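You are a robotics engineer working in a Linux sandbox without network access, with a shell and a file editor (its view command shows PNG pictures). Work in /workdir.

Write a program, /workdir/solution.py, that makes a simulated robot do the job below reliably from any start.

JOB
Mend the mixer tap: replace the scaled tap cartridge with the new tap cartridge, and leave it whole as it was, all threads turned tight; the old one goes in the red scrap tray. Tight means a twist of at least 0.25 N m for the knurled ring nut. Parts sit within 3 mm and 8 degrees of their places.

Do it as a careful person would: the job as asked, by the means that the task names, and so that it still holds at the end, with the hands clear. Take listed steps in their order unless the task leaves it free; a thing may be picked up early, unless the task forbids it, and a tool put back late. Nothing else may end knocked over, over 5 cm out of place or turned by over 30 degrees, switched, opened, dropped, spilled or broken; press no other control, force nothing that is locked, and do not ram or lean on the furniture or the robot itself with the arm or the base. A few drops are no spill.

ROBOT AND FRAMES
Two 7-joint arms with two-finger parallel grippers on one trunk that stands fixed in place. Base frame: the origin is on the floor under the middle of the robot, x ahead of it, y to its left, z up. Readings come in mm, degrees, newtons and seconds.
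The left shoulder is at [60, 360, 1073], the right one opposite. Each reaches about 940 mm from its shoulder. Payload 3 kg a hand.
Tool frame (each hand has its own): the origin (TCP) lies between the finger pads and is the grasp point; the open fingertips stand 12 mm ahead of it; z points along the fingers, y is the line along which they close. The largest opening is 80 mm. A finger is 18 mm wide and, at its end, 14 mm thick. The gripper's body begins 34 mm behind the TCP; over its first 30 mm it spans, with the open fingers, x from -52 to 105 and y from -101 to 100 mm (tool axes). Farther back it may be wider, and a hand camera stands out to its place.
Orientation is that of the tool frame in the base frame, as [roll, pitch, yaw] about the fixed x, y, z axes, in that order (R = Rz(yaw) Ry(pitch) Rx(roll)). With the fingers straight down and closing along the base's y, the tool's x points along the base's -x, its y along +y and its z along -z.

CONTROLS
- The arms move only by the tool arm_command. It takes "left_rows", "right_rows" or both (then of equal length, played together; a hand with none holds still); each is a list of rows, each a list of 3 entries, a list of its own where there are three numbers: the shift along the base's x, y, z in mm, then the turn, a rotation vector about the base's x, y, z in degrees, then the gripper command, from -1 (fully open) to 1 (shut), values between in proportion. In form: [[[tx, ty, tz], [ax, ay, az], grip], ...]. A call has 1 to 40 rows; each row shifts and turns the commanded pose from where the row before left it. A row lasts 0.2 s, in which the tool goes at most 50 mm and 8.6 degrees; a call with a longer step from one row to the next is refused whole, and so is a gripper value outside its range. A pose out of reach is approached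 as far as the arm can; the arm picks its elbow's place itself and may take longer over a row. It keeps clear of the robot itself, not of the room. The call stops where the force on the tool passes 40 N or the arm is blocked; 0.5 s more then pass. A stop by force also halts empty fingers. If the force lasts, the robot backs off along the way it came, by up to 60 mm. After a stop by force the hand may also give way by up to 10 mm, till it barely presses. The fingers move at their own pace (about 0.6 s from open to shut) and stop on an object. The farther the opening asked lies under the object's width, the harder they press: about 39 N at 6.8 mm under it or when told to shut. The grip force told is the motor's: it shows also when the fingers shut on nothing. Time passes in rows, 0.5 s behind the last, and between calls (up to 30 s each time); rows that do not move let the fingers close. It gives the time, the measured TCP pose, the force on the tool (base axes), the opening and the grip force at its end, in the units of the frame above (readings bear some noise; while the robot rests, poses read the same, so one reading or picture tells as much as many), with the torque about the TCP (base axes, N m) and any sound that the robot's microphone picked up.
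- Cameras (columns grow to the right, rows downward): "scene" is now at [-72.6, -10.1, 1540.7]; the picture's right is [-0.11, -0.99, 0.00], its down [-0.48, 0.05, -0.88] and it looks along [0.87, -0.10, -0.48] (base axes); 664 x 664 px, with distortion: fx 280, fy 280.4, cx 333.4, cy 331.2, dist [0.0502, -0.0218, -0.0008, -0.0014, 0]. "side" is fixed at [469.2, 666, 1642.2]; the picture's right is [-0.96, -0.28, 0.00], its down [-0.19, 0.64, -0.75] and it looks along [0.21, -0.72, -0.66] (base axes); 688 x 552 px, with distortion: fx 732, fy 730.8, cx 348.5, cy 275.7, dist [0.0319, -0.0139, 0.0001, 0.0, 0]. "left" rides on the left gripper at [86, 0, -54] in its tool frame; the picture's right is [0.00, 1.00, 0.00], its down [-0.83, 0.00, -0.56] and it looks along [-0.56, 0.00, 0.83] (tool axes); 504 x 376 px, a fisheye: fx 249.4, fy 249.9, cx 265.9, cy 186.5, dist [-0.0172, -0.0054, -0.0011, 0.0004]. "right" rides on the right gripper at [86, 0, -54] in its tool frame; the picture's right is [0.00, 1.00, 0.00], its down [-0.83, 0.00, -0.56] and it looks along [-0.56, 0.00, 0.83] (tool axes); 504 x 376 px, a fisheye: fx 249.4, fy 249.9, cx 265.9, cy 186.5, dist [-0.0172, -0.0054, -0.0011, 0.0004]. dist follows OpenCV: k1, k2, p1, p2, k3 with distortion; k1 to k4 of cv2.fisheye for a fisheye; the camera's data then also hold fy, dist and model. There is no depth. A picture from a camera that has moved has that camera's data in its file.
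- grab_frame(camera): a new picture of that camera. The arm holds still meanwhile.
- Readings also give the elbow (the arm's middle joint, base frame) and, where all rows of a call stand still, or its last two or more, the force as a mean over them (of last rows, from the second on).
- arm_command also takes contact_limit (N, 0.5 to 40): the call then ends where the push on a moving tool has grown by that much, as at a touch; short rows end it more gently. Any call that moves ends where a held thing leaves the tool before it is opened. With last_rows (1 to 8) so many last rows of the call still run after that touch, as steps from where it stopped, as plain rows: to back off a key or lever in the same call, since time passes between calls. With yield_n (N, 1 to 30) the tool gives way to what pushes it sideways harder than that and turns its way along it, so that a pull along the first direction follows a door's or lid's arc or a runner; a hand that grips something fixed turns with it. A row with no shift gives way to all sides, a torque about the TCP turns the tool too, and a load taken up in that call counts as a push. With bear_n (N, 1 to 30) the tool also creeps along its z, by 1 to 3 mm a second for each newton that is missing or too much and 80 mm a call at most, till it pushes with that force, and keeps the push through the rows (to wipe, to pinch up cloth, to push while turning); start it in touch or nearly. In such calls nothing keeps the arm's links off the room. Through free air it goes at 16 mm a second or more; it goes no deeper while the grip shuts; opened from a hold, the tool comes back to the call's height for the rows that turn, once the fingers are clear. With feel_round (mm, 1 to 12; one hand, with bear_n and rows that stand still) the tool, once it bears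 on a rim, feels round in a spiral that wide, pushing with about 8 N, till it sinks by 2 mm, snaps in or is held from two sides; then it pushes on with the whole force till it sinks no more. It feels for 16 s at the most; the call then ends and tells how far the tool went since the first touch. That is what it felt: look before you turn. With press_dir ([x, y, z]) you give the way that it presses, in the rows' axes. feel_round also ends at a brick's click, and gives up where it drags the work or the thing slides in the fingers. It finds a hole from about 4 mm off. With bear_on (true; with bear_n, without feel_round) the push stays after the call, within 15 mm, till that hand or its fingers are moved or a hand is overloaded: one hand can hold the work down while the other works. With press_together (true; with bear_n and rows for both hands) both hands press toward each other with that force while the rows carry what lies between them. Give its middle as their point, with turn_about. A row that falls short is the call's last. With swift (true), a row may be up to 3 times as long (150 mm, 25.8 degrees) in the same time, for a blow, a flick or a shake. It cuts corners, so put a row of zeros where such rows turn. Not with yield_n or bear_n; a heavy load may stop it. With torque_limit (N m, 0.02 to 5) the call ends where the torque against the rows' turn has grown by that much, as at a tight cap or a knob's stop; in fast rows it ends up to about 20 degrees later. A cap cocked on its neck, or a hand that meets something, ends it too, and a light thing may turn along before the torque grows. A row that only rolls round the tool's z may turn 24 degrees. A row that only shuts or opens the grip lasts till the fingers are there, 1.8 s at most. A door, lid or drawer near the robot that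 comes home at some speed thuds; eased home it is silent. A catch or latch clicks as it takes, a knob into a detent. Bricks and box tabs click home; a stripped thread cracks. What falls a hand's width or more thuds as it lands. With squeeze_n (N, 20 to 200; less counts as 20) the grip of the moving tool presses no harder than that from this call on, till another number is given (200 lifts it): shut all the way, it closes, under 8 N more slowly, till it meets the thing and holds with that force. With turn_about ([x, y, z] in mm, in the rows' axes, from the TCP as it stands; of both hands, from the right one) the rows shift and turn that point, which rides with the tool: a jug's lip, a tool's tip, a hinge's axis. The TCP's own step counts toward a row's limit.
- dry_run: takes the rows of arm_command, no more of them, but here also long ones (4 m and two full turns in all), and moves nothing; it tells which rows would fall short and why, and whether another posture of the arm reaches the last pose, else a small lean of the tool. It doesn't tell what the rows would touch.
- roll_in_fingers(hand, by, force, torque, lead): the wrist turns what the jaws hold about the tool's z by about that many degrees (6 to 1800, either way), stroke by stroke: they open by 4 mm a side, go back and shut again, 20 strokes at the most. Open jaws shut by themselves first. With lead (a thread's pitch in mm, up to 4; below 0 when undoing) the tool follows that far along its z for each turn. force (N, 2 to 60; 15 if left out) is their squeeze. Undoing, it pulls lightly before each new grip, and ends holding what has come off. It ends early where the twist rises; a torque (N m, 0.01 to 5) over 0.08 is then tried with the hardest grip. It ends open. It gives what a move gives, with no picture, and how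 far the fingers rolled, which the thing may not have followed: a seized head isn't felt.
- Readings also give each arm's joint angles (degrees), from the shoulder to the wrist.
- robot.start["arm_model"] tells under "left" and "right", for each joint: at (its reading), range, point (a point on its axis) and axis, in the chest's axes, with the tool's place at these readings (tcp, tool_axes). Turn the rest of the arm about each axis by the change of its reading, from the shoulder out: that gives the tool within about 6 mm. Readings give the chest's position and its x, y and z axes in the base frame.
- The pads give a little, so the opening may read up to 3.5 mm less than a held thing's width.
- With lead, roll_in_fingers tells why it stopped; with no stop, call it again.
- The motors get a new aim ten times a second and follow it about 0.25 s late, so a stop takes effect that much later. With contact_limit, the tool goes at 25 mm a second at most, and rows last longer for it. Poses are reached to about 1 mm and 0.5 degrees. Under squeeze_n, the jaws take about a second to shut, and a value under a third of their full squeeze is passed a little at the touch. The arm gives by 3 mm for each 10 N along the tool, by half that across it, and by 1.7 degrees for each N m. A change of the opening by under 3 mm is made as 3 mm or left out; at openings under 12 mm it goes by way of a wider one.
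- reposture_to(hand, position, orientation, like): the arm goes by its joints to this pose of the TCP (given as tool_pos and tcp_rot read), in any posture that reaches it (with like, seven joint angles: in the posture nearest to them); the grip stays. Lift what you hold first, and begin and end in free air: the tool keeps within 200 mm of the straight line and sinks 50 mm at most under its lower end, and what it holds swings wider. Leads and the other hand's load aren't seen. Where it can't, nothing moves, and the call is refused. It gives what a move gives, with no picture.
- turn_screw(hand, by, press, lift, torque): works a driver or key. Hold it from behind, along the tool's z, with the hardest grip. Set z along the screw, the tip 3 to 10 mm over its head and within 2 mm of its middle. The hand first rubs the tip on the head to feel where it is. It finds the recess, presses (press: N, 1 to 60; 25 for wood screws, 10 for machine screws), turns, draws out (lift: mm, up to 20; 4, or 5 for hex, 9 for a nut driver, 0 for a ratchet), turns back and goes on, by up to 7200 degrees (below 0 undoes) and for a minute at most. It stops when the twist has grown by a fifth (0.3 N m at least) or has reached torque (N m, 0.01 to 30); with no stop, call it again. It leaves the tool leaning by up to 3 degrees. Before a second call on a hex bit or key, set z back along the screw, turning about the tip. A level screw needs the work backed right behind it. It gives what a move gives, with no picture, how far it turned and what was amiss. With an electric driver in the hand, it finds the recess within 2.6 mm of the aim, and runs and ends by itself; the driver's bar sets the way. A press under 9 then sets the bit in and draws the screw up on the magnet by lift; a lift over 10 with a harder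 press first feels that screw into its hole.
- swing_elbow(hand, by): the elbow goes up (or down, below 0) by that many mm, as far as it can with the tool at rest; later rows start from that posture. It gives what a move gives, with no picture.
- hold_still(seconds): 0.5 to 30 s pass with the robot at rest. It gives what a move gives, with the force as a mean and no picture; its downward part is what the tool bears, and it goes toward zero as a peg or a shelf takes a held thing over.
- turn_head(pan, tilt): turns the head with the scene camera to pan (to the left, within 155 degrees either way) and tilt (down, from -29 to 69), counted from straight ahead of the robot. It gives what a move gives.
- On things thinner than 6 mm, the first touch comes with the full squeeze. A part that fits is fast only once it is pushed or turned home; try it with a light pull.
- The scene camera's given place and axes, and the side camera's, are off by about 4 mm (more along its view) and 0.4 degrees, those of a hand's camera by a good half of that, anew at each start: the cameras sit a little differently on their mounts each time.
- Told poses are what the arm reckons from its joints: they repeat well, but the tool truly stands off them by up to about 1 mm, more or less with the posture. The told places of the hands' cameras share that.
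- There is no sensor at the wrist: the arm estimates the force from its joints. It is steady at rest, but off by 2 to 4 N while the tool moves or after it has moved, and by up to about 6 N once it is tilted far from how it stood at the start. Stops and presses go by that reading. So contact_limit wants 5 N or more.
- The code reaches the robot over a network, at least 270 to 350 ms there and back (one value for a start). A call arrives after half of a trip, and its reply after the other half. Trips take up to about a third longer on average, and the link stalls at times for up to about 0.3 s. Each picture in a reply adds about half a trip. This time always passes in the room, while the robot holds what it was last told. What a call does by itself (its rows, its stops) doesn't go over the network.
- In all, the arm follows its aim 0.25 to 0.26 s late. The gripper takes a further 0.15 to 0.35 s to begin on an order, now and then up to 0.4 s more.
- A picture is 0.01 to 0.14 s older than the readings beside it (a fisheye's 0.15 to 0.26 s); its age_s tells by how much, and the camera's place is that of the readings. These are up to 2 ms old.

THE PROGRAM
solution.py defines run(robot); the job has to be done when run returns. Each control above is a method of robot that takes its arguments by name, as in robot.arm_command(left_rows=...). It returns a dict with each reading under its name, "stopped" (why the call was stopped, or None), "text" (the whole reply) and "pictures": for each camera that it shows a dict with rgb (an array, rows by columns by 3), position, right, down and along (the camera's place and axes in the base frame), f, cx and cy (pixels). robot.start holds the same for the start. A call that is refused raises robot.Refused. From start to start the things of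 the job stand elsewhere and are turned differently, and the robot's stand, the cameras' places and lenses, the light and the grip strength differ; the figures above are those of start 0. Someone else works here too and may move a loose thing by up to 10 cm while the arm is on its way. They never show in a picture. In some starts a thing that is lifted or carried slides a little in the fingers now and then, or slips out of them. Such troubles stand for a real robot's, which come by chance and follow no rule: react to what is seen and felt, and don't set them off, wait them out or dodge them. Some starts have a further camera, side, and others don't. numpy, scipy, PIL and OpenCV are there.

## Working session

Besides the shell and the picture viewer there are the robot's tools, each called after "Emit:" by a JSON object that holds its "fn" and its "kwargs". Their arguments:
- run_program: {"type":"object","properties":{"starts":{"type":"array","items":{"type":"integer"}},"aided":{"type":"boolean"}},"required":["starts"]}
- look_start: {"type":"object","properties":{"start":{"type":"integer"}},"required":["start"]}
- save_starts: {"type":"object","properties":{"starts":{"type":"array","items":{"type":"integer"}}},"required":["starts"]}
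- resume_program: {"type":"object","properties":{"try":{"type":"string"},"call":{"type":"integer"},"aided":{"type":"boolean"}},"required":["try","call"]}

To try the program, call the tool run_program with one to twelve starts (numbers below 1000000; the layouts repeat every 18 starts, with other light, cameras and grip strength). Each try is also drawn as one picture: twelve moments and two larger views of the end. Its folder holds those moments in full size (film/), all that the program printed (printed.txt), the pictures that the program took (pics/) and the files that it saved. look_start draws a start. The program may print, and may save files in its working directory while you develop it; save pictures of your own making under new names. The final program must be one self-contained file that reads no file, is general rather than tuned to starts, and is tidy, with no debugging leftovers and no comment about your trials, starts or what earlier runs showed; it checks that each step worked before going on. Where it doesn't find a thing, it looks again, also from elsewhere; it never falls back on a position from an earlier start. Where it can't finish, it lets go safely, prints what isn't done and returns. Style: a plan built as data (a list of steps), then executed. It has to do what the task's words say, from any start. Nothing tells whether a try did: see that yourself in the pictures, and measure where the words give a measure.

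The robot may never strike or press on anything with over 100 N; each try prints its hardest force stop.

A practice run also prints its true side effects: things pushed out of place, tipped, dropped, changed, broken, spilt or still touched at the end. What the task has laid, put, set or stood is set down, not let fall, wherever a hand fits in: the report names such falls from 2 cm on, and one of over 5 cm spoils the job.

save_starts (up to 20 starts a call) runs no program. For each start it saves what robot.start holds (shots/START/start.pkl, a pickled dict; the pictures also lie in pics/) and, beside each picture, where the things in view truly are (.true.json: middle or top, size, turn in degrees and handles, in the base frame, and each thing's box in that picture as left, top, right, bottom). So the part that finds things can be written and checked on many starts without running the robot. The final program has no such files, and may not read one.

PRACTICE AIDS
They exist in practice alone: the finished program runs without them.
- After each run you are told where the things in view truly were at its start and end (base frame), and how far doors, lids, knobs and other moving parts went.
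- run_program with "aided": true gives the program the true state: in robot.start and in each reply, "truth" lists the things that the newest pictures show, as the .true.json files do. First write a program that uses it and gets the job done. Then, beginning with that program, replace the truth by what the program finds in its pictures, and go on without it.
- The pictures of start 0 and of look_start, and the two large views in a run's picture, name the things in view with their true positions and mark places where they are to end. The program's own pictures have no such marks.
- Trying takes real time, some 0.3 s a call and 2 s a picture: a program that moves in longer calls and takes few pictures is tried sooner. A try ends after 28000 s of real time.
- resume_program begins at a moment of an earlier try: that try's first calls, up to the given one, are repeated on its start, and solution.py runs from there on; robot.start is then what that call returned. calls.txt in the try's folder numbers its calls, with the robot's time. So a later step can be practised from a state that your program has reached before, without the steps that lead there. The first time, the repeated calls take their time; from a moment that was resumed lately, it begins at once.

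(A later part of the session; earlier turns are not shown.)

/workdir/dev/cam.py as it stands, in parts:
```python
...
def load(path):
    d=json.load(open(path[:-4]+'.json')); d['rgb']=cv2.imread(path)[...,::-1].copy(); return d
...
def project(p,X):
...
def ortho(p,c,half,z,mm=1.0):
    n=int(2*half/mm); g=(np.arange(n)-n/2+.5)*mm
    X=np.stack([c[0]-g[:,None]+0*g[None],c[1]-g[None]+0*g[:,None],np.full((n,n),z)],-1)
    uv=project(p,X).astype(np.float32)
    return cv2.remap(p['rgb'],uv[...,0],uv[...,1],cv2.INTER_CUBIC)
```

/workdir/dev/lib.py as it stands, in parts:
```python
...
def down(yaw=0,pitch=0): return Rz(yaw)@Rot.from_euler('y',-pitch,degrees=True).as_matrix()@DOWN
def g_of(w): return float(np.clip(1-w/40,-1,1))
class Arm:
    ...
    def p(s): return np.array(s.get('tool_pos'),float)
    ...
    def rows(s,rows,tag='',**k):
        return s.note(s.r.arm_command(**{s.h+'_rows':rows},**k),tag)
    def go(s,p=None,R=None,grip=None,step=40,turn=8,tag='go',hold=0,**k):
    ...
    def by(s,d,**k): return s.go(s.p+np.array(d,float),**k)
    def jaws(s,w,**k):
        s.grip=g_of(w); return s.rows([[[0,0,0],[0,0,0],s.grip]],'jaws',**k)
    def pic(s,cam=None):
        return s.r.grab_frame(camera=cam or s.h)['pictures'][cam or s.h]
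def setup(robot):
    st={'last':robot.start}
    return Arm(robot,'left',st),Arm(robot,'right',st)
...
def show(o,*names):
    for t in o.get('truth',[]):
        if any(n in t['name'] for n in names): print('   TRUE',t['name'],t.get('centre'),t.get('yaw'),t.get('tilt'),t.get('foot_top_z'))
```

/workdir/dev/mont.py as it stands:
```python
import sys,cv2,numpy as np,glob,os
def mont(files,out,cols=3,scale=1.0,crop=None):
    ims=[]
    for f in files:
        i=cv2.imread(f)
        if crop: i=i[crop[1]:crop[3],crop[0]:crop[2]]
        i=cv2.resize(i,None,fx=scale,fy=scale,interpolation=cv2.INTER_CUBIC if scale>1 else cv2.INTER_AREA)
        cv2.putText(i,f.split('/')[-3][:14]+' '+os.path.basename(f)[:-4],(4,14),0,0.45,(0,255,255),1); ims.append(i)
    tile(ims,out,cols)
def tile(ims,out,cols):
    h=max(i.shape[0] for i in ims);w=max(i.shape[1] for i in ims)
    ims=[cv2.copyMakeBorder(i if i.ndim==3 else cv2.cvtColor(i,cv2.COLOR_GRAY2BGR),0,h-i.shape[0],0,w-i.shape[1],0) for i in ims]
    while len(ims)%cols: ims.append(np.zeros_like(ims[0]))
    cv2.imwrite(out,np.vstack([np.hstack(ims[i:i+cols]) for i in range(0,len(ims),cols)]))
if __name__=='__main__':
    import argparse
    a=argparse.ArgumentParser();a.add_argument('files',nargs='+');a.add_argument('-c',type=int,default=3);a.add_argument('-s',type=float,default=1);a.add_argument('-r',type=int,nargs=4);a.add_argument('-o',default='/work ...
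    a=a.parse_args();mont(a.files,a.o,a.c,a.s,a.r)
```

```bash
cd /workdir; cat runs/005_start0/calls.txt | tail -17; python3 dev/mont.py $(ls runs/005_start0/pics/*_left.png | tail -n 7) -c 4 -s 2 -r 140 130 400 376
cat > dev/e4.py <<'E'
def run(robot):
    L,R=setup(robot)
    T=np.array([698,150.])
    at=lambda z,c=T:[c[0],c[1],z]
    L.go(at(1044),down(0),grip=g_of(60),step=15)
    L.jaws(0); show(robot.grab_frame(camera='left'),'nut','scaled')
    for i in range(4): L.by([0,0,2],tag='pull')
    show(robot.grab_frame(camera='left'),'nut','scaled')
E
cat dev/lib.py dev/e4.py > solution.py
```

```text
59 84.6 s grab_frame
60 85.0 s grab_frame
61 87.2 s arm_command
62 87.5 s grab_frame
63 123.2 s roll_in_fingers
64 123.4 s grab_frame
65 159.2 s roll_in_fingers
66 159.6 s grab_frame
67 196.0 s roll_in_fingers
68 196.3 s grab_frame
69 233.0 s roll_in_fingers
70 233.3 s grab_frame
71 269.2 s roll_in_fingers
72 269.6 s grab_frame
73 305.9 s roll_in_fingers
74 306.2 s grab_frame
75 306.7 s grab_frame
```

View /workdir/m.png

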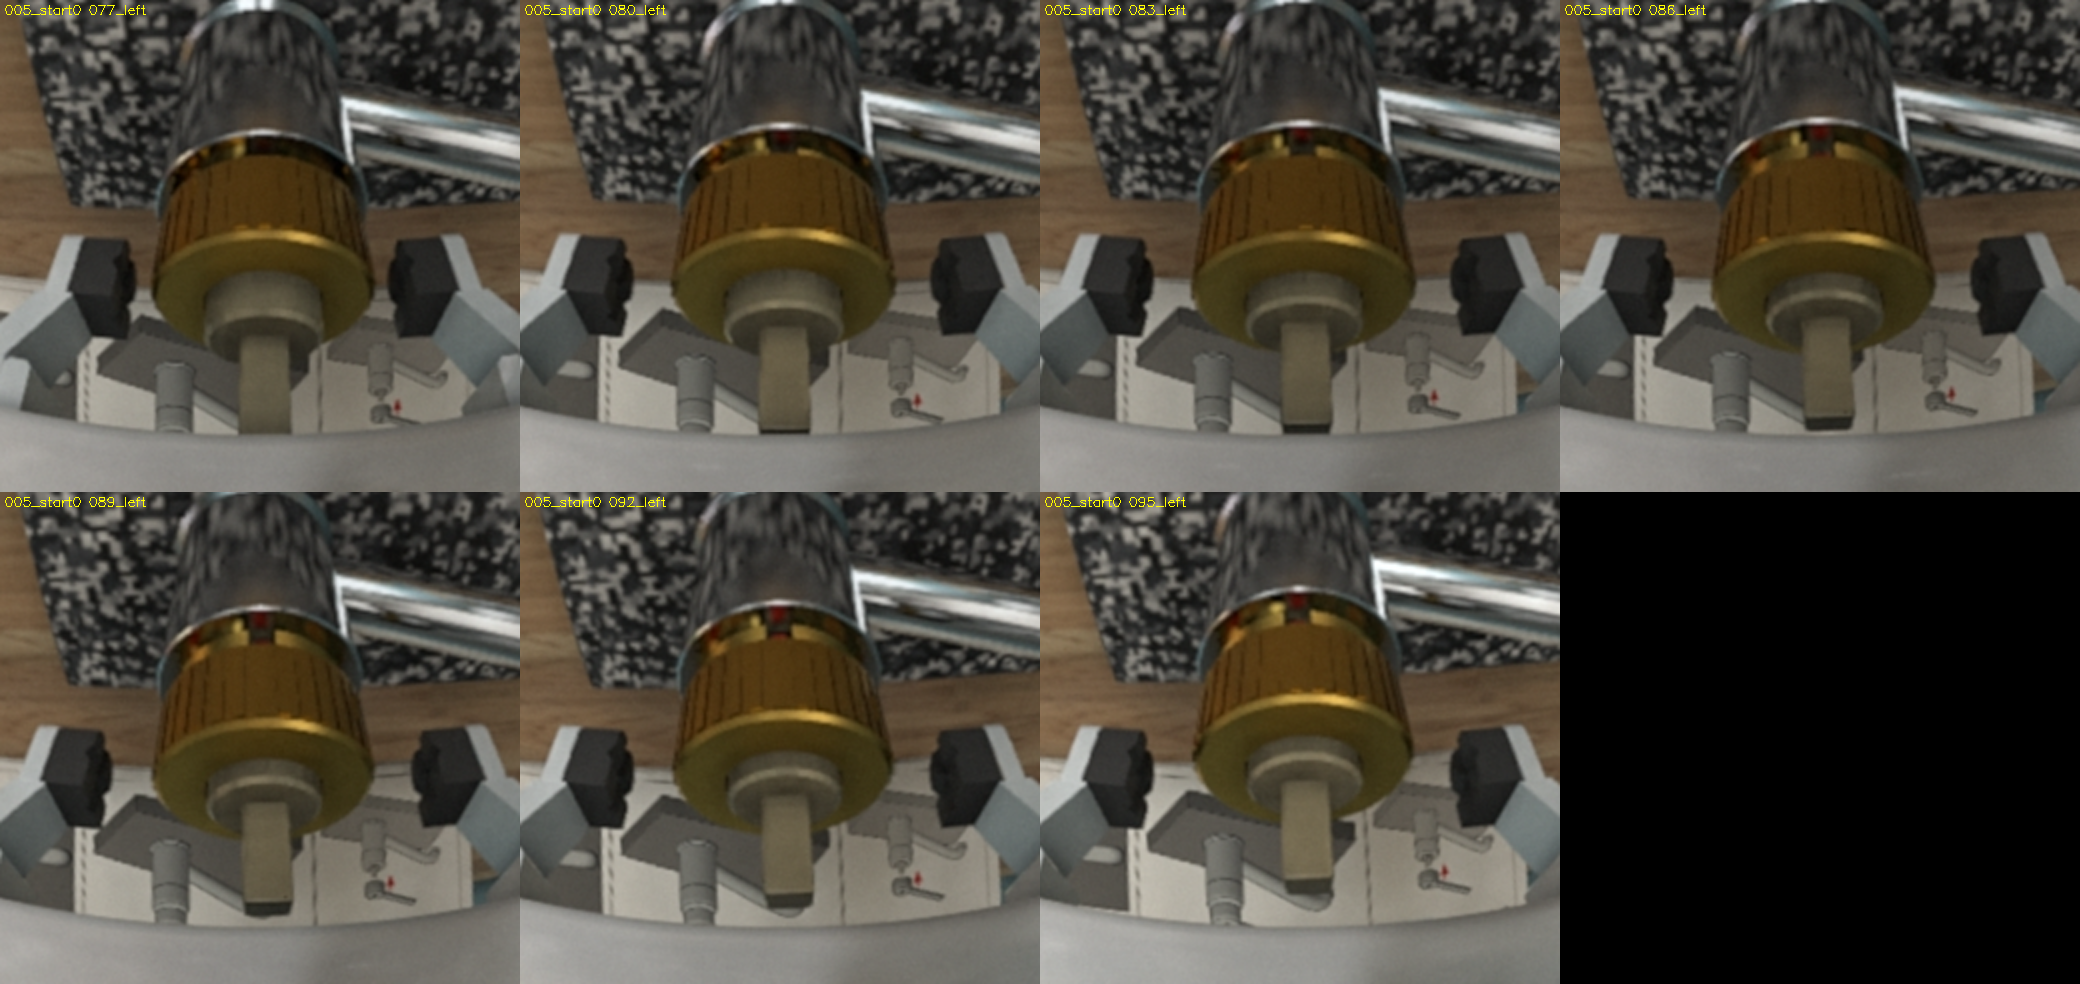

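```bash
cd /workdir; cat > dev/e4.py <<'E'
def run(robot):
    L,R=setup(robot)
    T=np.array([698,150.])
    at=lambda z,c=T:[c[0],c[1],z]
    L.go(at(1044),down(0),grip=g_of(60),step=15)
    L.jaws(0); show(robot.grab_frame(camera='left'),'nut','scaled')
    for i in range(4): L.by([0,0,2],tag='pull')
    show(robot.grab_frame(camera='left'),'nut','scaled')
    if L.p[2]<1048: return
    L.go(at(1110),step=5); show(robot.grab_frame(camera='left'),'nut','scaled')
    P=np.array([560,270.])
    L.go(at(1130,P),down(0))
    L.go(at(945,P),down(0))
    L.go(at(915,P),down(0),contact_limit=6,step=2)
    L.jaws(75)
    L.by([0,0,60]); show(robot.grab_frame(camera='left'),'nut','scaled')
    L.go(at(1130,P),down(0))
    L.go(at(1110),down(0)); show(robot.grab_frame(camera='left'),'nut','scaled');L.pic('side')
    L.go(at(1054),down(0),grip=g_of(45),step=15); L.pic()
    L.jaws(0);L.pic()
    for i in range(8): L.by([0,0,2],tag='pull')
    L.go(at(1120),step=5); show(robot.grab_frame(camera='left'),'nut','scaled');L.pic('side')
    P=np.array([560,60.])
    L.go(at(1130,P),down(0))
    L.go(at(975,P),down(0))
    L.go(at(935,P),down(0),contact_limit=6,step=2)
    L.jaws(75)
    L.by([0,0,60]); show(robot.grab_frame(camera='left'),'nut','scaled')
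    L.go(at(1130,P),down(0))
    L.go(at(1080),down(0)); L.pic()
    L.go(at(1055),down(0)); L.pic()
    L.go(at(1060),down(90)); L.pic()
E
cat dev/lib.py dev/e4.py > solution.py
```

```text
(no output)
```

Emit:
{"fn": "resume_program", "kwargs": {"try": "005_start0", "call": 70, "aided": true}}

```text
start 0: the program ran to its end; ended at 295 s after 48 calls; force stops 0; side effects: none; picture: runs/006_start0/film.png
truly, at the start (base frame, mm): new tap cartridge middle [621.0, 25.0, 945.0], turned -126.0 degrees; tap dome middle [698.0, 150.0, 1036.0], turned -90.0 degrees; tap lever middle [698.0, 189.0, 1077.0], turned -90.0 degrees; tray top [622.0, -149.0, 914.0], turned -79.0 degrees
truly, at the end (base frame, mm): 
 5.8, 89.5, -2.8, 68.1, 19.9]  
pull t 270.0 left [698.6, 150.2, 1064.5] [179.7, 0.3, -179.9] F [0.3, -1.5, -8.4] T [0.27, 0.23, -0.12] open 22.4 39.4 q [13.4, 22.3, 5.8, 89.1, -2.8, 68.5, 19.9]  
pull t 271.0 left [698.3, 150.2, 1064.7] [179.7, 0.3, -179.9] F [3.4, -2.1, -9.7] T [0.23, 0.11, -0.11] open 22.4 39.7 q [13.4, 22.2, 5.8, 89.3, -2.8, 68.4, 19.9]  
pull t 272.1 left [698.4, 150.2, 1070.4] [179.7, 0.2, -179.9] F [1.6, -3.1, -1.6] T [0.54, 0.26, -0.1] open 22.4 38.6 q [13.4, 22.2, 5.9, 88.5, -2.7, 69.4, 19.9]  
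go t 274.9 left [698.5, 150.5, 1119.7] [179.7, 0.1, -179.9] F [2.0, -0.5, -2.8] T [-0.02, 0.34, -0.09] open 22.4 38.4 q [13.5, 21.3, 5.9, 82.6, -2.6, 76.2, 19.7]  
go t 277.8 left [559.0, 59.8, 1130.7] [-179.9, -0.1, -179.9] F [1.0, -2.0, -1.2] T [0.15, 0.18, -0.03] open 22.4 39.1 q [20.1, 4.1, 11.2, 104.7, -0.6, 71.4, 31.6]  
go t 279.4 left [560.0, 59.8, 975.3] [-179.8, 0.0, -179.9] F [0.5, -1.5, -1.8] T [0.25, 0.12, -0.28] open 22.4 39.2 q [20.3, 12.4, 11.0, 117.5, -2.9, 50.2, 33.0]  
go t 282.4 left [560.3, 59.8, 959.8] [-179.9, -0.1, -179.9] F [1.1, -1.6, -0.8] T [0.31, 0.04, -0.33] open 22.4 38.7 q [20.4, 13.8, 10.9, 118.2, -3.3, 48.4, 33.2] STOP stopped in row 11 (left hand): the force on the tool changed by as much as was asked; the commanded pose now lies on the row's line, as far along as the tool got
      ["stopped in row 11 (left hand): the force on the tool changed by as much as was asked; the commanded pose now lies on the row's line, as far along as the tool got"]
jaws t 284.1 left [560.3, 59.8, 959.8] [-179.9, -0.1, -179.9] F [1.0, -1.7, -0.9] T [0.28, 0.08, -0.31] open 75.2 0.0 q [20.5, 13.8, 10.9, 118.2, -3.3, 48.4, 33.3]  
go t 285.4 left [560.3, 60.0, 1019.4] [-179.9, -0.1, -180.0] F [1.0, -2.1, -0.5] T [0.19, 0.17, -0.17] open 75.2 0.0 q [20.1, 9.1, 11.2, 114.9, -2.0, 56.2, 32.4]  
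go t 287.2 left [560.1, 60.2, 1130.8] [-179.9, -0.1, -179.9] F [0.7, -0.5, -3.0] T [0.11, 0.27, 0.08] open 75.2 0.0 q [19.8, 4.1, 11.4, 104.6, -0.7, 71.4, 31.6]  
go t 289.0 left [697.9, 150.3, 1079.4] [179.7, 0.2, 179.8] F [-0.2, -1.0, -0.1] T [0.17, 0.03, -0.13] open 75.2 0.1 q [13.2, 21.8, 6.1, 87.6, -2.8, 70.6, 19.6]  
go t 290.5 left [697.7, 149.6, 1056.0] [-179.9, 0.3, 179.9] F [1.2, -2.6, 0.4] T [0.31, 0.18, -0.11] open 75.2 0.2 q [13.1, 22.5, 6.2, 90.3, -2.5, 67.1, 19.6]  
go t 294.1 left [698.4, 149.6, 1058.9] [179.9, -0.4, -89.5] F [0.4, -1.8, -0.1] T [0.24, 0.07, -0.07] open 75.2 0.1 q [22.6, 22.6, -5.3, 89.6, 2.6, 68.0, 107.1]
```

```bash
cd /workdir; cat > dev/pr.sh <<'E'
#!/bin/bash
grep -v '^ *\["stopped' /workdir/runs/$1*/printed.txt | sed 's/ q \[[^]]*\]//; s/STOP stopped in row/STOP/; s/the force on the tool changed.*/contact/' | cut -c1-${2:-200}
E
chmod +x dev/pr.sh; dev/pr.sh 006 | head -32; python3 dev/mont.py $(ls runs/006_start0/pics/*_left.png | tail -n 12) -c 4 -s 1.9 -r 130 70 400 376
```

```text
go t 234.9 left [698.2, 149.8, 1044.7] [-180.0, 0.0, 180.0] F [0.8, -1.4, -0.3] T [0.27, 0.25, -0.08] open 59.5 0.0  
jaws t 236.8 left [698.2, 149.7, 1044.7] [-180.0, 0.0, 180.0] F [1.0, -1.2, -0.3] T [0.22, 0.27, -0.08] open 46.5 38.8  
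   TRUE knurled ring nut [698.0, 150.0, 1039.0] 172.0 0 [1028.0, 1049.0]
   TRUE scaled tap cartridge [697.0, 150.0, 1041.0] -90.0 0 [1006.0, 1076.0]
pull t 238.3 left [698.2, 149.7, 1044.7] [-180.0, 0.0, 180.0] F [0.9, -1.3, -2.7] T [0.23, 0.24, -0.04] open 46.5 39.1  
pull t 239.5 left [698.3, 149.6, 1047.9] [-180.0, 0.1, 180.0] F [0.0, -1.8, -0.4] T [0.23, 0.19, -0.08] open 46.5 39.1  
pull t 240.5 left [698.2, 149.7, 1049.8] [-180.0, 0.1, 180.0] F [1.0, -0.7, -1.6] T [0.13, 0.25, -0.05] open 46.5 38.7  
pull t 241.5 left [698.1, 149.8, 1051.8] [-180.0, 0.0, 180.0] F [1.7, -1.6, -2.9] T [0.17, 0.34, -0.03] open 46.5 39.4  
   TRUE knurled ring nut [698.0, 150.0, 1046.0] 172.0 0 [1035.0, 1057.0]
   TRUE scaled tap cartridge [697.0, 150.0, 1041.0] -90.0 0 [1006.0, 1076.0]
go t 245.2 left [697.8, 149.9, 1111.1] [-180.0, 0.1, 180.0] F [0.4, -1.6, -1.9] T [0.14, 0.15, 0.01] open 46.5 39.2  
   TRUE knurled ring nut [698.0, 150.0, 1105.0] 172.0 0 [1094.0, 1116.0]
   TRUE scaled tap cartridge [697.0, 150.0, 1041.0] -90.0 0 [1006.0, 1076.0]
go t 247.1 left [606.0, 229.4, 1122.8] [-179.8, -0.1, 179.9] F [1.0, -2.3, -0.9] T [0.3, 0.04, 0.03] open 0.0 26.4 STOP 4 (left hand): the held thing left the tool; the commanded pose is now the measu
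      ['heard: thud', 'stopped in row 4 (left hand): the held thing left the tool; the commanded pose is now the measured one']
go t 248.9 left [558.9, 269.6, 944.8] [-179.9, -0.1, 179.9] F [0.2, -3.1, -0.9] T [0.37, -0.13, 0.02] open 0.0 26.7  
go t 252.4 left [561.0, 269.8, 922.4] [-179.9, -0.2, 179.9] F [-0.3, -2.0, 0.9] T [0.03, 0.04, -0.07] open 0.0 26.9 STOP 14 (left hand): contact
jaws t 254.1 left [561.1, 270.0, 922.7] [179.7, 0.4, 180.0] F [-0.3, -0.7, -1.5] T [0.01, 0.02, -0.07] open 75.6 0.1  
go t 255.2 left [560.8, 270.2, 982.2] [179.7, 0.4, 180.0] F [0.7, -1.1, -1.6] T [0.12, 0.09, -0.09] open 75.6 0.1  
go t 257.3 left [559.6, 270.5, 1129.6] [-179.8, 0.0, -180.0] F [-0.1, -1.1, 0.7] T [0.16, 0.03, 0.0] open 75.6 0.1  
go t 259.1 left [698.2, 149.3, 1110.3] [-180.0, -0.3, -179.9] F [-0.3, -0.8, 0.4] T [0.16, 0.0, -0.13] open 75.6 0.1  
go t 261.6 left [697.8, 150.7, 1054.0] [-179.9, 0.0, -179.9] F [1.4, -2.1, -1.2] T [0.19, 0.27, 0.03] open 44.4 0.1  
jaws t 263.5 left [698.3, 150.0, 1056.0] [179.9, 0.3, -179.9] F [1.2, 0.4, 2.2] T [-0.02, 0.19, -0.12] open 22.4 38.6  
pull t 264.9 left [698.3, 150.0, 1056.0] [179.9, 0.3, -179.9] F [0.0, 0.3, -1.2] T [-0.01, 0.12, -0.07] open 22.4 39.1  
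pull t 265.9 left [698.4, 149.9, 1056.1] [179.8, 0.2, -179.9] F [0.3, 0.0, -5.9] T [-0.03, 0.12, -0.11] open 22.4 38.8  
pull t 267.0 left [698.4, 149.9, 1056.1] [179.7, 0.1, -179.9] F [0.3, -0.4, -11.5] T [0.02, 0.15, -0.07] open 22.4 38.5  
pull t 268.0 left [698.2, 150.2, 1057.4] [179.7, 0.1, -179.9] F [-1.0, -2.1, -13.5] T [0.24, 0.15, -0.11] open 22.4 39.0  
pull t 269.0 left [698.4, 150.0, 1059.7] [179.7, 0.1, -179.9] F [-0.9, -1.8, -14.8] T [0.19, 0.16, -0.09] open 22.4 39.1  
pull t 270.0 left [698.6, 150.2, 1064.5] [179.7, 0.3, -179.9] F [0.3, -1.5, -8.4] T [0.27, 0.23, -0.12] open 22.4 39.4  
pull t 271.0 left [698.3, 150.2, 1064.7] [179.7, 0.3, -179.9] F [3.4, -2.1, -9.7] T [0.23, 0.11, -0.11] open 22.4 39.7  
pull t 272.1 left [698.4, 150.2, 1070.4] [179.7, 0.2, -179.9] F [1.6, -3.1, -1.6] T [0.54, 0.26, -0.1] open 22.4 38.6  
go t 274.9 left [698.5, 150.5, 1119.7] [179.7, 0.1, -179.9] F [2.0, -0.5, -2.8] T [-0.02, 0.34, -0.09] open 22.4 38.4  
```

View /workdir/m.png

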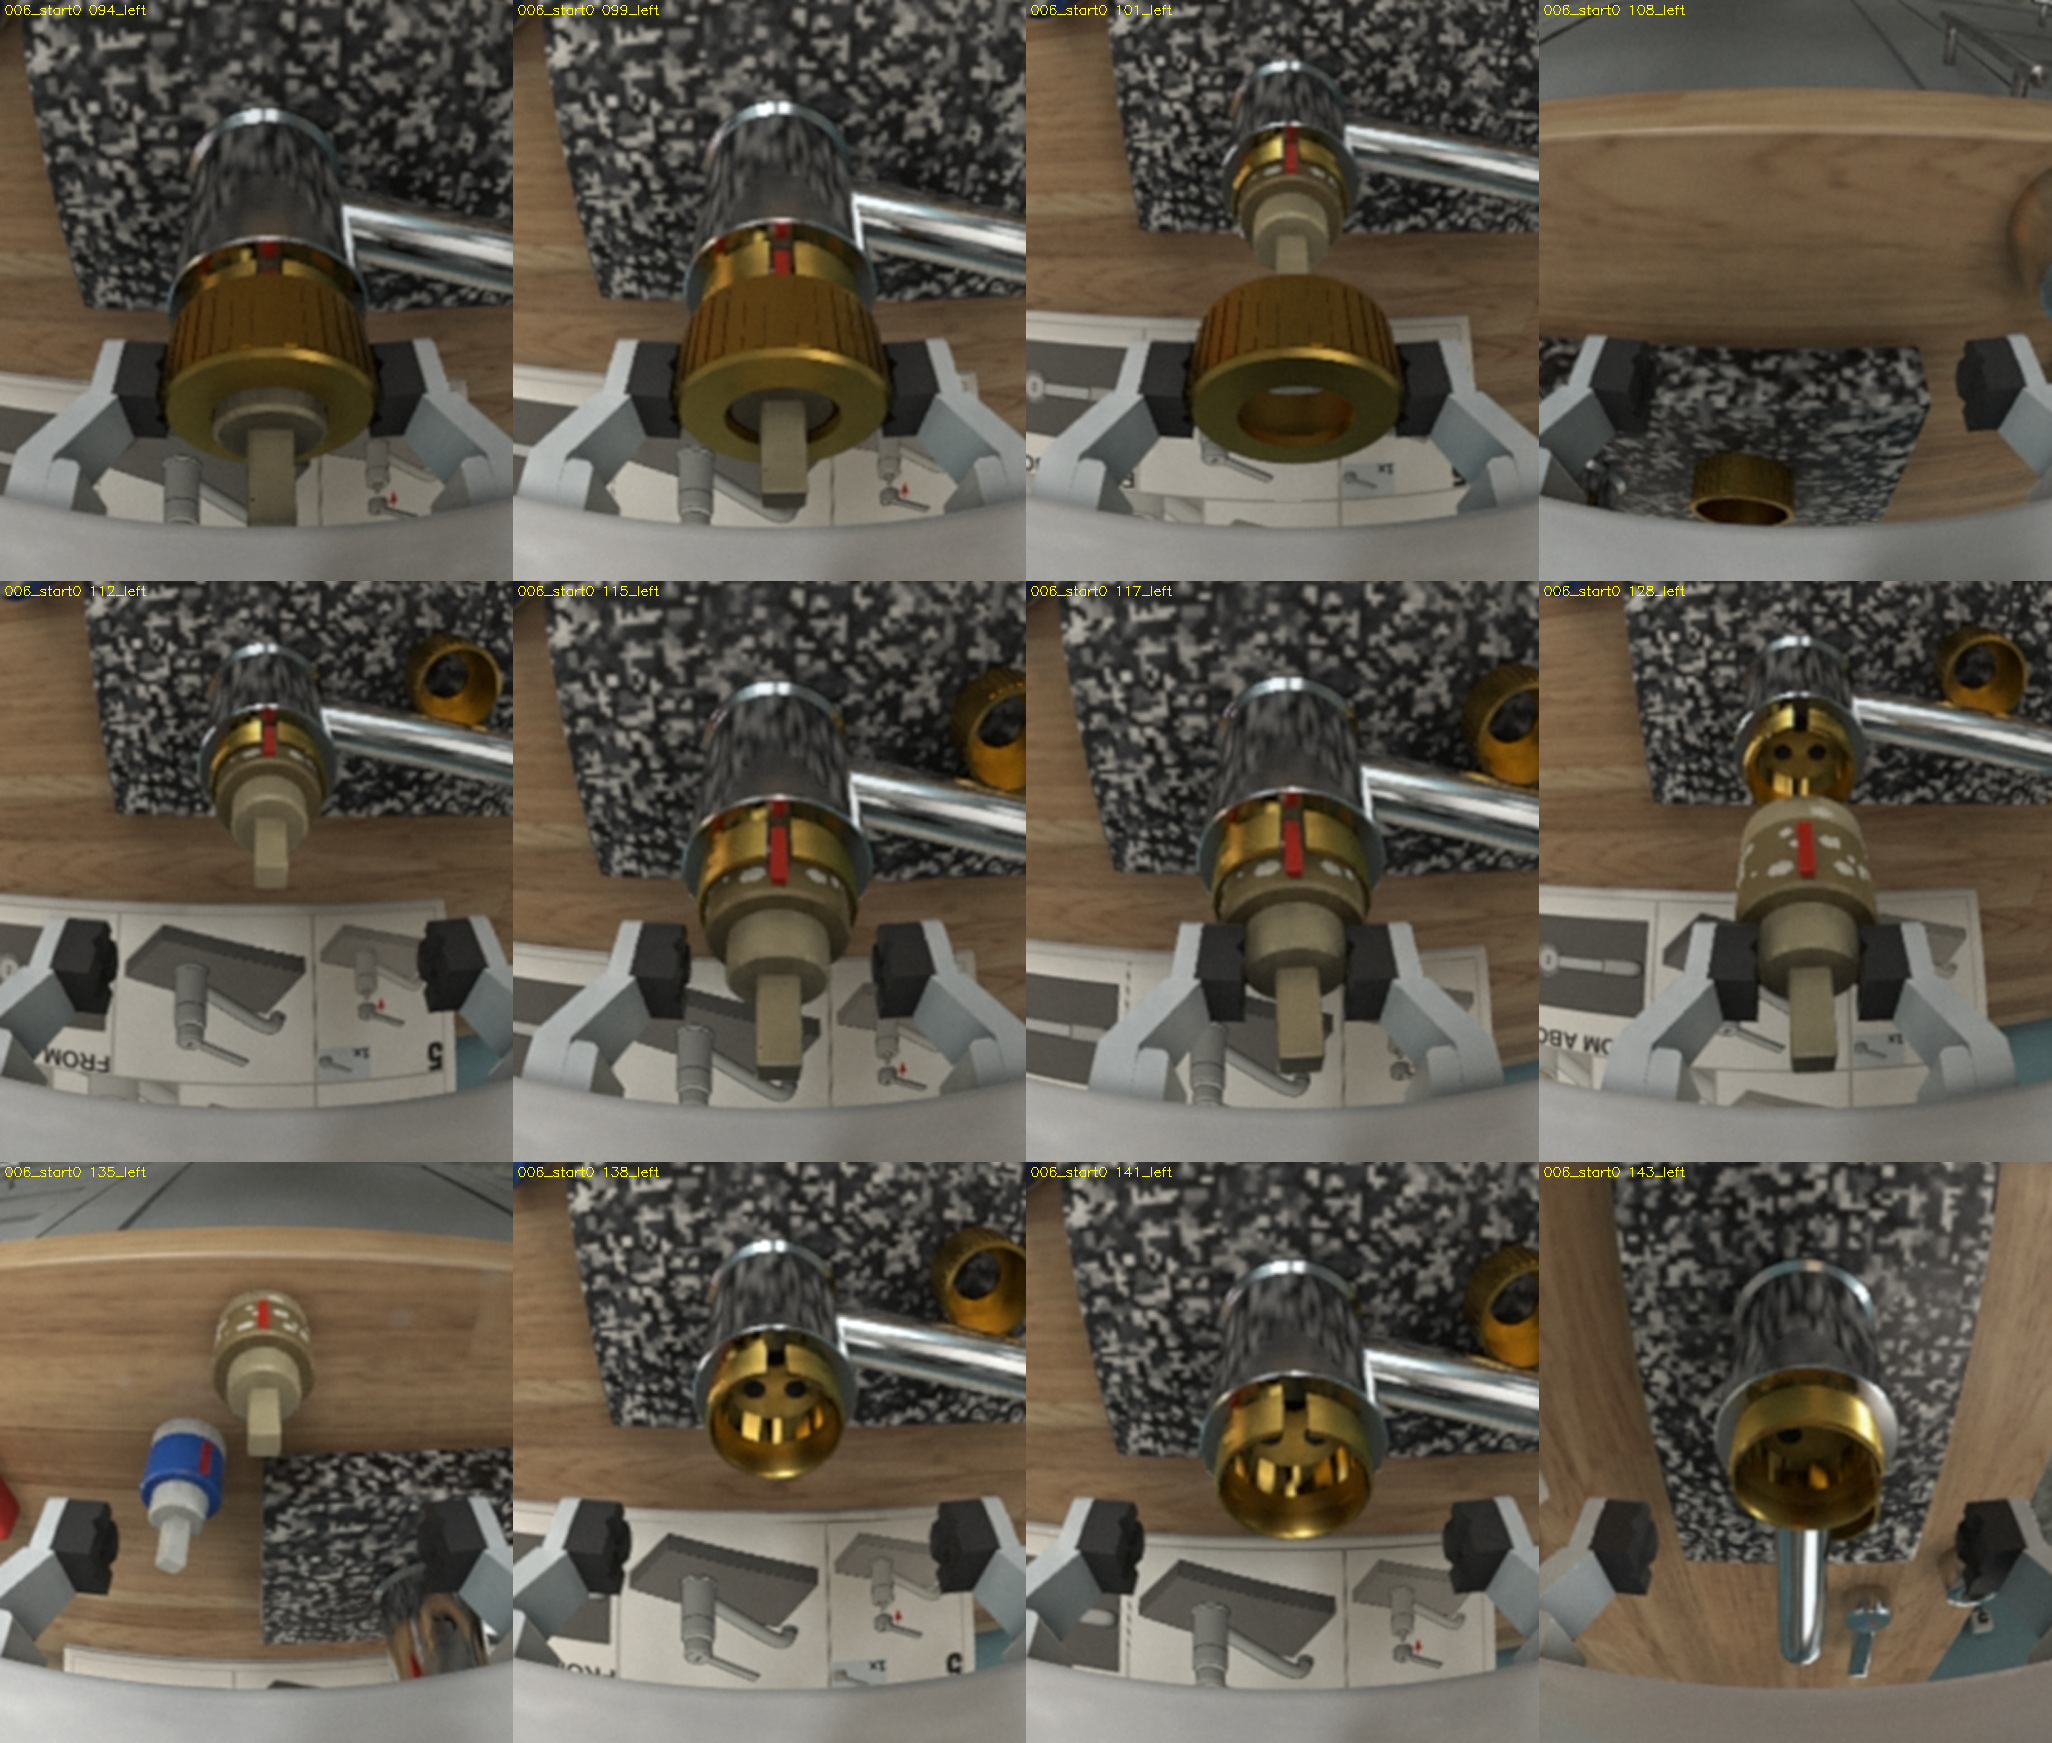

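```bash
cd /workdir; pip list 2>/dev/null | head -30; cd dev; python3 -c "
from cam import *
import mont
P='../runs/006_start0/pics/'
def sect(p,c,zc,half=45,mm=.15,ang=0):
    n=int(2*half/mm); g=(np.arange(n)-n/2+.5)*mm
    X=np.stack([c[0]+0*g[:,None]+0*g[None],c[1]+g[None]+0*g[:,None],zc-g[:,None]+0*g[None]],-1)
    uv=project(p,X).astype(np.float32)
    im=cv2.remap(p['rgb'],uv[...,0],uv[...,1],cv2.INTER_CUBIC)[...,::-1].copy()
    return im
p=load('../runs/004_start0/pics/005_left.png')
o=ortho(p,[698,190],160,930,.4)[...,::-1].copy()
for k in range(0,800,50): cv2.line(o,(k,0),(k,8),(0,255,0));cv2.line(o,(0,k),(8,k),(0,255,0))
p=load('../runs/004_start0/pics/010_left.png')
o2=ortho(p,[698,190],160,930,.4)[...,::-1].copy()
p=load('../runs/004_start0/pics/007_left.png')
o3=ortho(p,[698,190],160,930,.4)[...,::-1].copy()
mont.tile([o,o2,o3],'../m.png',3)
"
```

```text
(no output)
```

View /workdir/m.png

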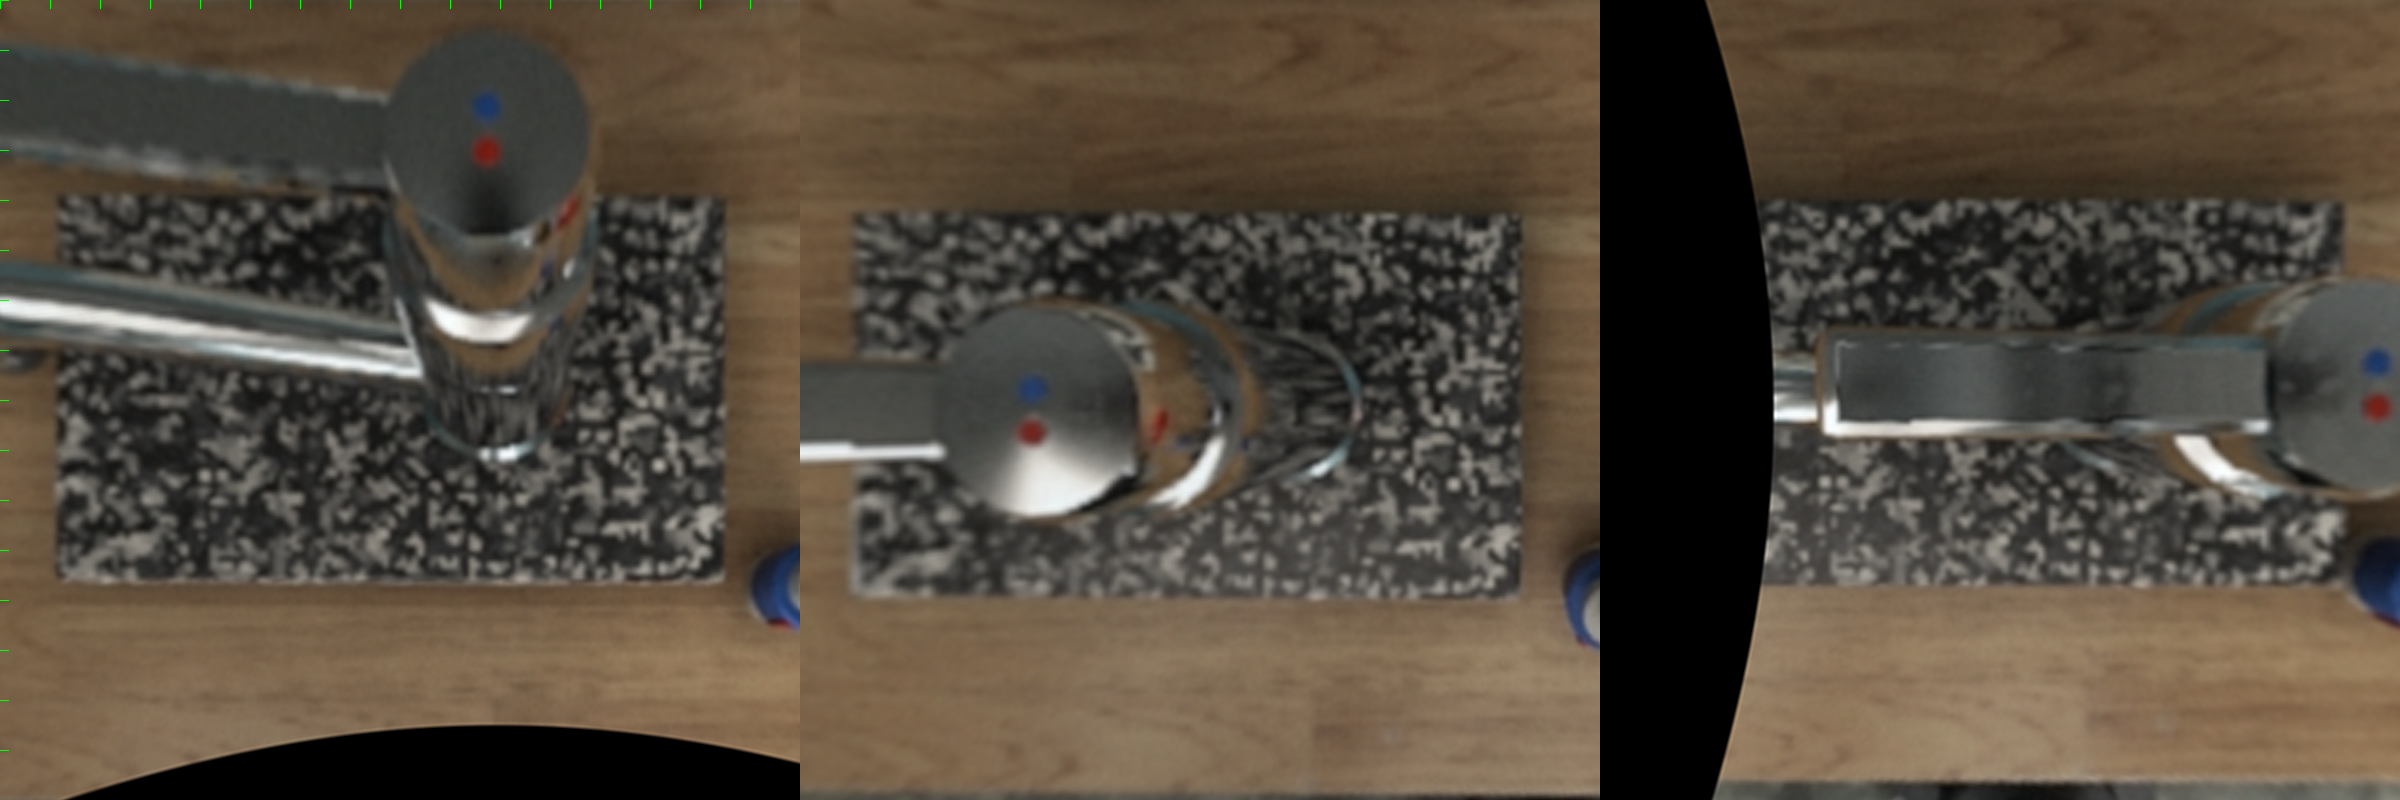

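```bash
cd /workdir; cat > dev/e5.py <<'E'
Z=[0,0,0]
def look(A,*n):
    o=A.r.grab_frame(camera=A.h); show(o,*n); return o
def park(L,P,z,yaw,w=70):
    L.go([*P,L.p[2]],down(yaw))
    L.go([*P,z+8],down(yaw))
    L.go([*P,z-8],down(yaw),contact_limit=6,step=2)
    L.pic()
    L.jaws(w); L.by([0,0,60]); look(L,'tap','nut')
    L.go([*P,1130],down(yaw))
def run(robot):
    L,R=setup(robot)
    T=np.array([648,150.])
    at=lambda z,c=T:[c[0],c[1],z]
    R.go([450,-300,1250])
    L.go(at(1150),down(0)); L.pic()
    L.go(at(1110),down(90),grip=g_of(60)); L.pic()
    L.go(at(1076),down(90),step=15)
    L.jaws(0); L.pic()
    L.by([0,0,20],step=2); L.by([0,0,25]); look(L,'lever')
    park(L,[680,480],929,90,60)
    L.go(at(1110),down(15)); L.pic()
    L.go(at(1044),down(15),grip=g_of(65),step=15)
    L.jaws(0); L.pic()
    L.by([0,0,20],step=2); L.by([0,0,50]); look(L,'dome')
    park(L,[690,390],935,15)
    L.go(at(1110),down(0)); L.pic()
    L.go(at(1044),down(-120),grip=g_of(58),step=15)
    for i in range(7):
        L.jaws(0)
        L.rows([[[0,0,1.5*20/360],[0,0,20],1]]*9,'undo')
        if i>=5: 
            L.rows([[[0,0,1],Z,1]]*3,'pull')
            look(L,'nut')
            if i==6: break
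            L.rows([[[0,0,-1],Z,1]]*3,'back')
        L.jaws(58)
        L.rows([[Z,[0,0,-22.5],L.grip]]*8,'ret')
    L.go(at(1110),step=5); look(L,'nut')
E
cat dev/lib.py dev/e5.py > solution.py
```

```text
(no output)
```

Emit:
{"fn": "run_program", "kwargs": {"starts": [10], "aided": true}}

```text
start 10: the program ran to its end; ended at 125 s after 71 calls; force stops 1, the hardest at 40 N; side effects: mt nut is still touched; picture: runs/007_start10/film.png
truly, at the start (base frame, mm): new tap cartridge middle [522.0, 143.0, 945.0], turned 116.0 degrees; tap dome middle [648.0, 150.0, 1036.0], turned -90.0 degrees; tap lever middle [648.0, 189.0, 1077.0], turned -90.0 degrees; tray top [614.0, -97.0, 914.0], turned 173.0 degrees; red scrap tray middle [614.0, -97.0, 922.0], turned 173.0 degrees
truly, at the end (base frame, mm): new tap cartridge middle [522.0, 143.0, 945.0], turned 116.0 degrees; knurled ring nut middle [648.0, 151.0, 1099.0], turned 92.0 degrees; tap dome middle [690.0, 391.0, 927.0], turned -86.0 degrees; tap lever middle [596.0, 373.0, 927.0], turned 22.0 degrees; scaled tap cartridge middle [647.0, 150.0, 1041.0], turned -90.0 degrees; tray top [614.0, -97.0, 914.0], turned 173.0 degrees; tap leaflet middle [940.0, 99.0, 1043.0], turned -97.0 degrees; red scrap tray middle [614.0, -97.0, 922.0], turned 173.0 degrees
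truly, parts that move: top left new kitchen units drawer slides from 0 (shut) to 475 (open) mm: 0 at the start, 0 to 0 on the way, 0 at the end; second left new kitchen units drawer slides from 0 (shut) to 475 (open) mm: 0 at the start, 0 to 0 on the way, 0 at the end
1, 0.3] T [0.0, -0.18, -0.23] open 57.4 0.1 q [2.9, 15.0, 18.4, 102.9, -5.7, 63.1, -97.0]  
      ['stops so far: 1, the hardest at 40 N']
jaws t 105.0 left [648.5, 149.9, 1049.4] [-179.9, -0.3, 60.1] F [2.5, -0.3, 0.5] T [-0.05, -0.17, -0.3] open 46.4 37.1 q [3.0, 15.0, 18.3, 102.9, -5.6, 63.1, -96.6]  
      ['stops so far: 1, the hardest at 40 N']
undo t 107.7 left [648.0, 149.2, 1050.3] [-179.6, -0.3, -119.7] F [1.8, -2.3, 0.9] T [-0.18, -0.05, -0.21] open 46.4 38.2 q [18.5, 14.0, 1.3, 103.3, 0.0, 62.4, 80.0]  
      ['stops so far: 1, the hardest at 40 N']
pull t 109.1 left [648.0, 149.2, 1050.3] [-179.7, -0.3, -119.7] F [2.6, -2.8, -4.3] T [-0.2, -0.12, -0.21] open 46.4 38.0 q [18.5, 14.0, 1.3, 103.4, 0.0, 62.4, 80.0]  
      ['stops so far: 1, the hardest at 40 N']
   TRUE knurled ring nut [648.0, 150.0, 1039.0] -88.0 0 [1028.0, 1049.0]
back t 111.1 left [648.0, 149.2, 1050.3] [-179.6, -0.3, -119.7] F [1.5, -2.4, 0.9] T [-0.18, -0.04, -0.21] open 46.4 38.3 q [18.5, 14.0, 1.3, 103.3, 0.0, 62.4, 80.0]  
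      ['stops so far: 1, the hardest at 40 N']
jaws t 112.4 left [647.6, 149.9, 1050.4] [-179.6, -0.3, -120.2] F [-0.2, -0.2, 0.6] T [-0.19, -0.03, -0.13] open 57.4 0.0 q [18.3, 13.9, 1.3, 103.4, 0.0, 62.4, 79.5]  
      ['stops so far: 1, the hardest at 40 N']
ret t 114.8 left [647.8, 149.5, 1050.7] [180.0, 0.0, 59.6] F [-0.5, -0.1, -0.2] T [-0.03, -0.04, -0.13] open 57.4 0.1 q [2.8, 14.8, 18.5, 103.0, -5.2, 63.0, -97.2]  
      ['stops so far: 1, the hardest at 40 N']
jaws t 116.8 left [648.4, 149.8, 1050.6] [180.0, -0.2, 60.0] F [3.0, 0.0, 0.1] T [-0.13, -0.01, -0.18] open 46.4 37.6 q [2.9, 14.9, 18.4, 102.9, -5.4, 63.1, -96.8]  
      ['stops so far: 1, the hardest at 40 N']
undo t 119.4 left [648.0, 149.2, 1051.4] [-179.6, 0.0, -119.8] F [0.7, -1.1, 1.2] T [-0.24, -0.2, -0.13] open 46.4 36.8 q [18.4, 13.8, 1.4, 103.4, -0.3, 62.4, 80.2]  
      ['stops so far: 1, the hardest at 40 N']
pull t 120.8 left [647.9, 149.6, 1053.9] [-179.7, -0.1, -120.0] F [-1.6, -2.0, -0.3] T [-0.22, -0.09, -0.16] open 46.4 37.8 q [18.3, 13.8, 1.5, 103.0, -0.3, 62.9, 79.9]  
      ['stops so far: 1, the hardest at 40 N']
   TRUE knurled ring nut [648.0, 150.0, 1042.0] 92.0 0 [1031.0, 1053.0]
go t 124.5 left [647.5, 150.1, 1111.3] [-179.7, 0.0, -120.0] F [-0.9, 0.4, -1.5] T [0.04, -0.27, -0.02] open 46.4 37.3 q [18.3, 11.7, 1.5, 97.4, -0.3, 70.6, 79.8]  
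      ['stops so far: 1, the hardest at 40 N']
   TRUE knurled ring nut [648.0, 151.0, 1099.0] 92.0 0 [1088.0, 1110.0]
```

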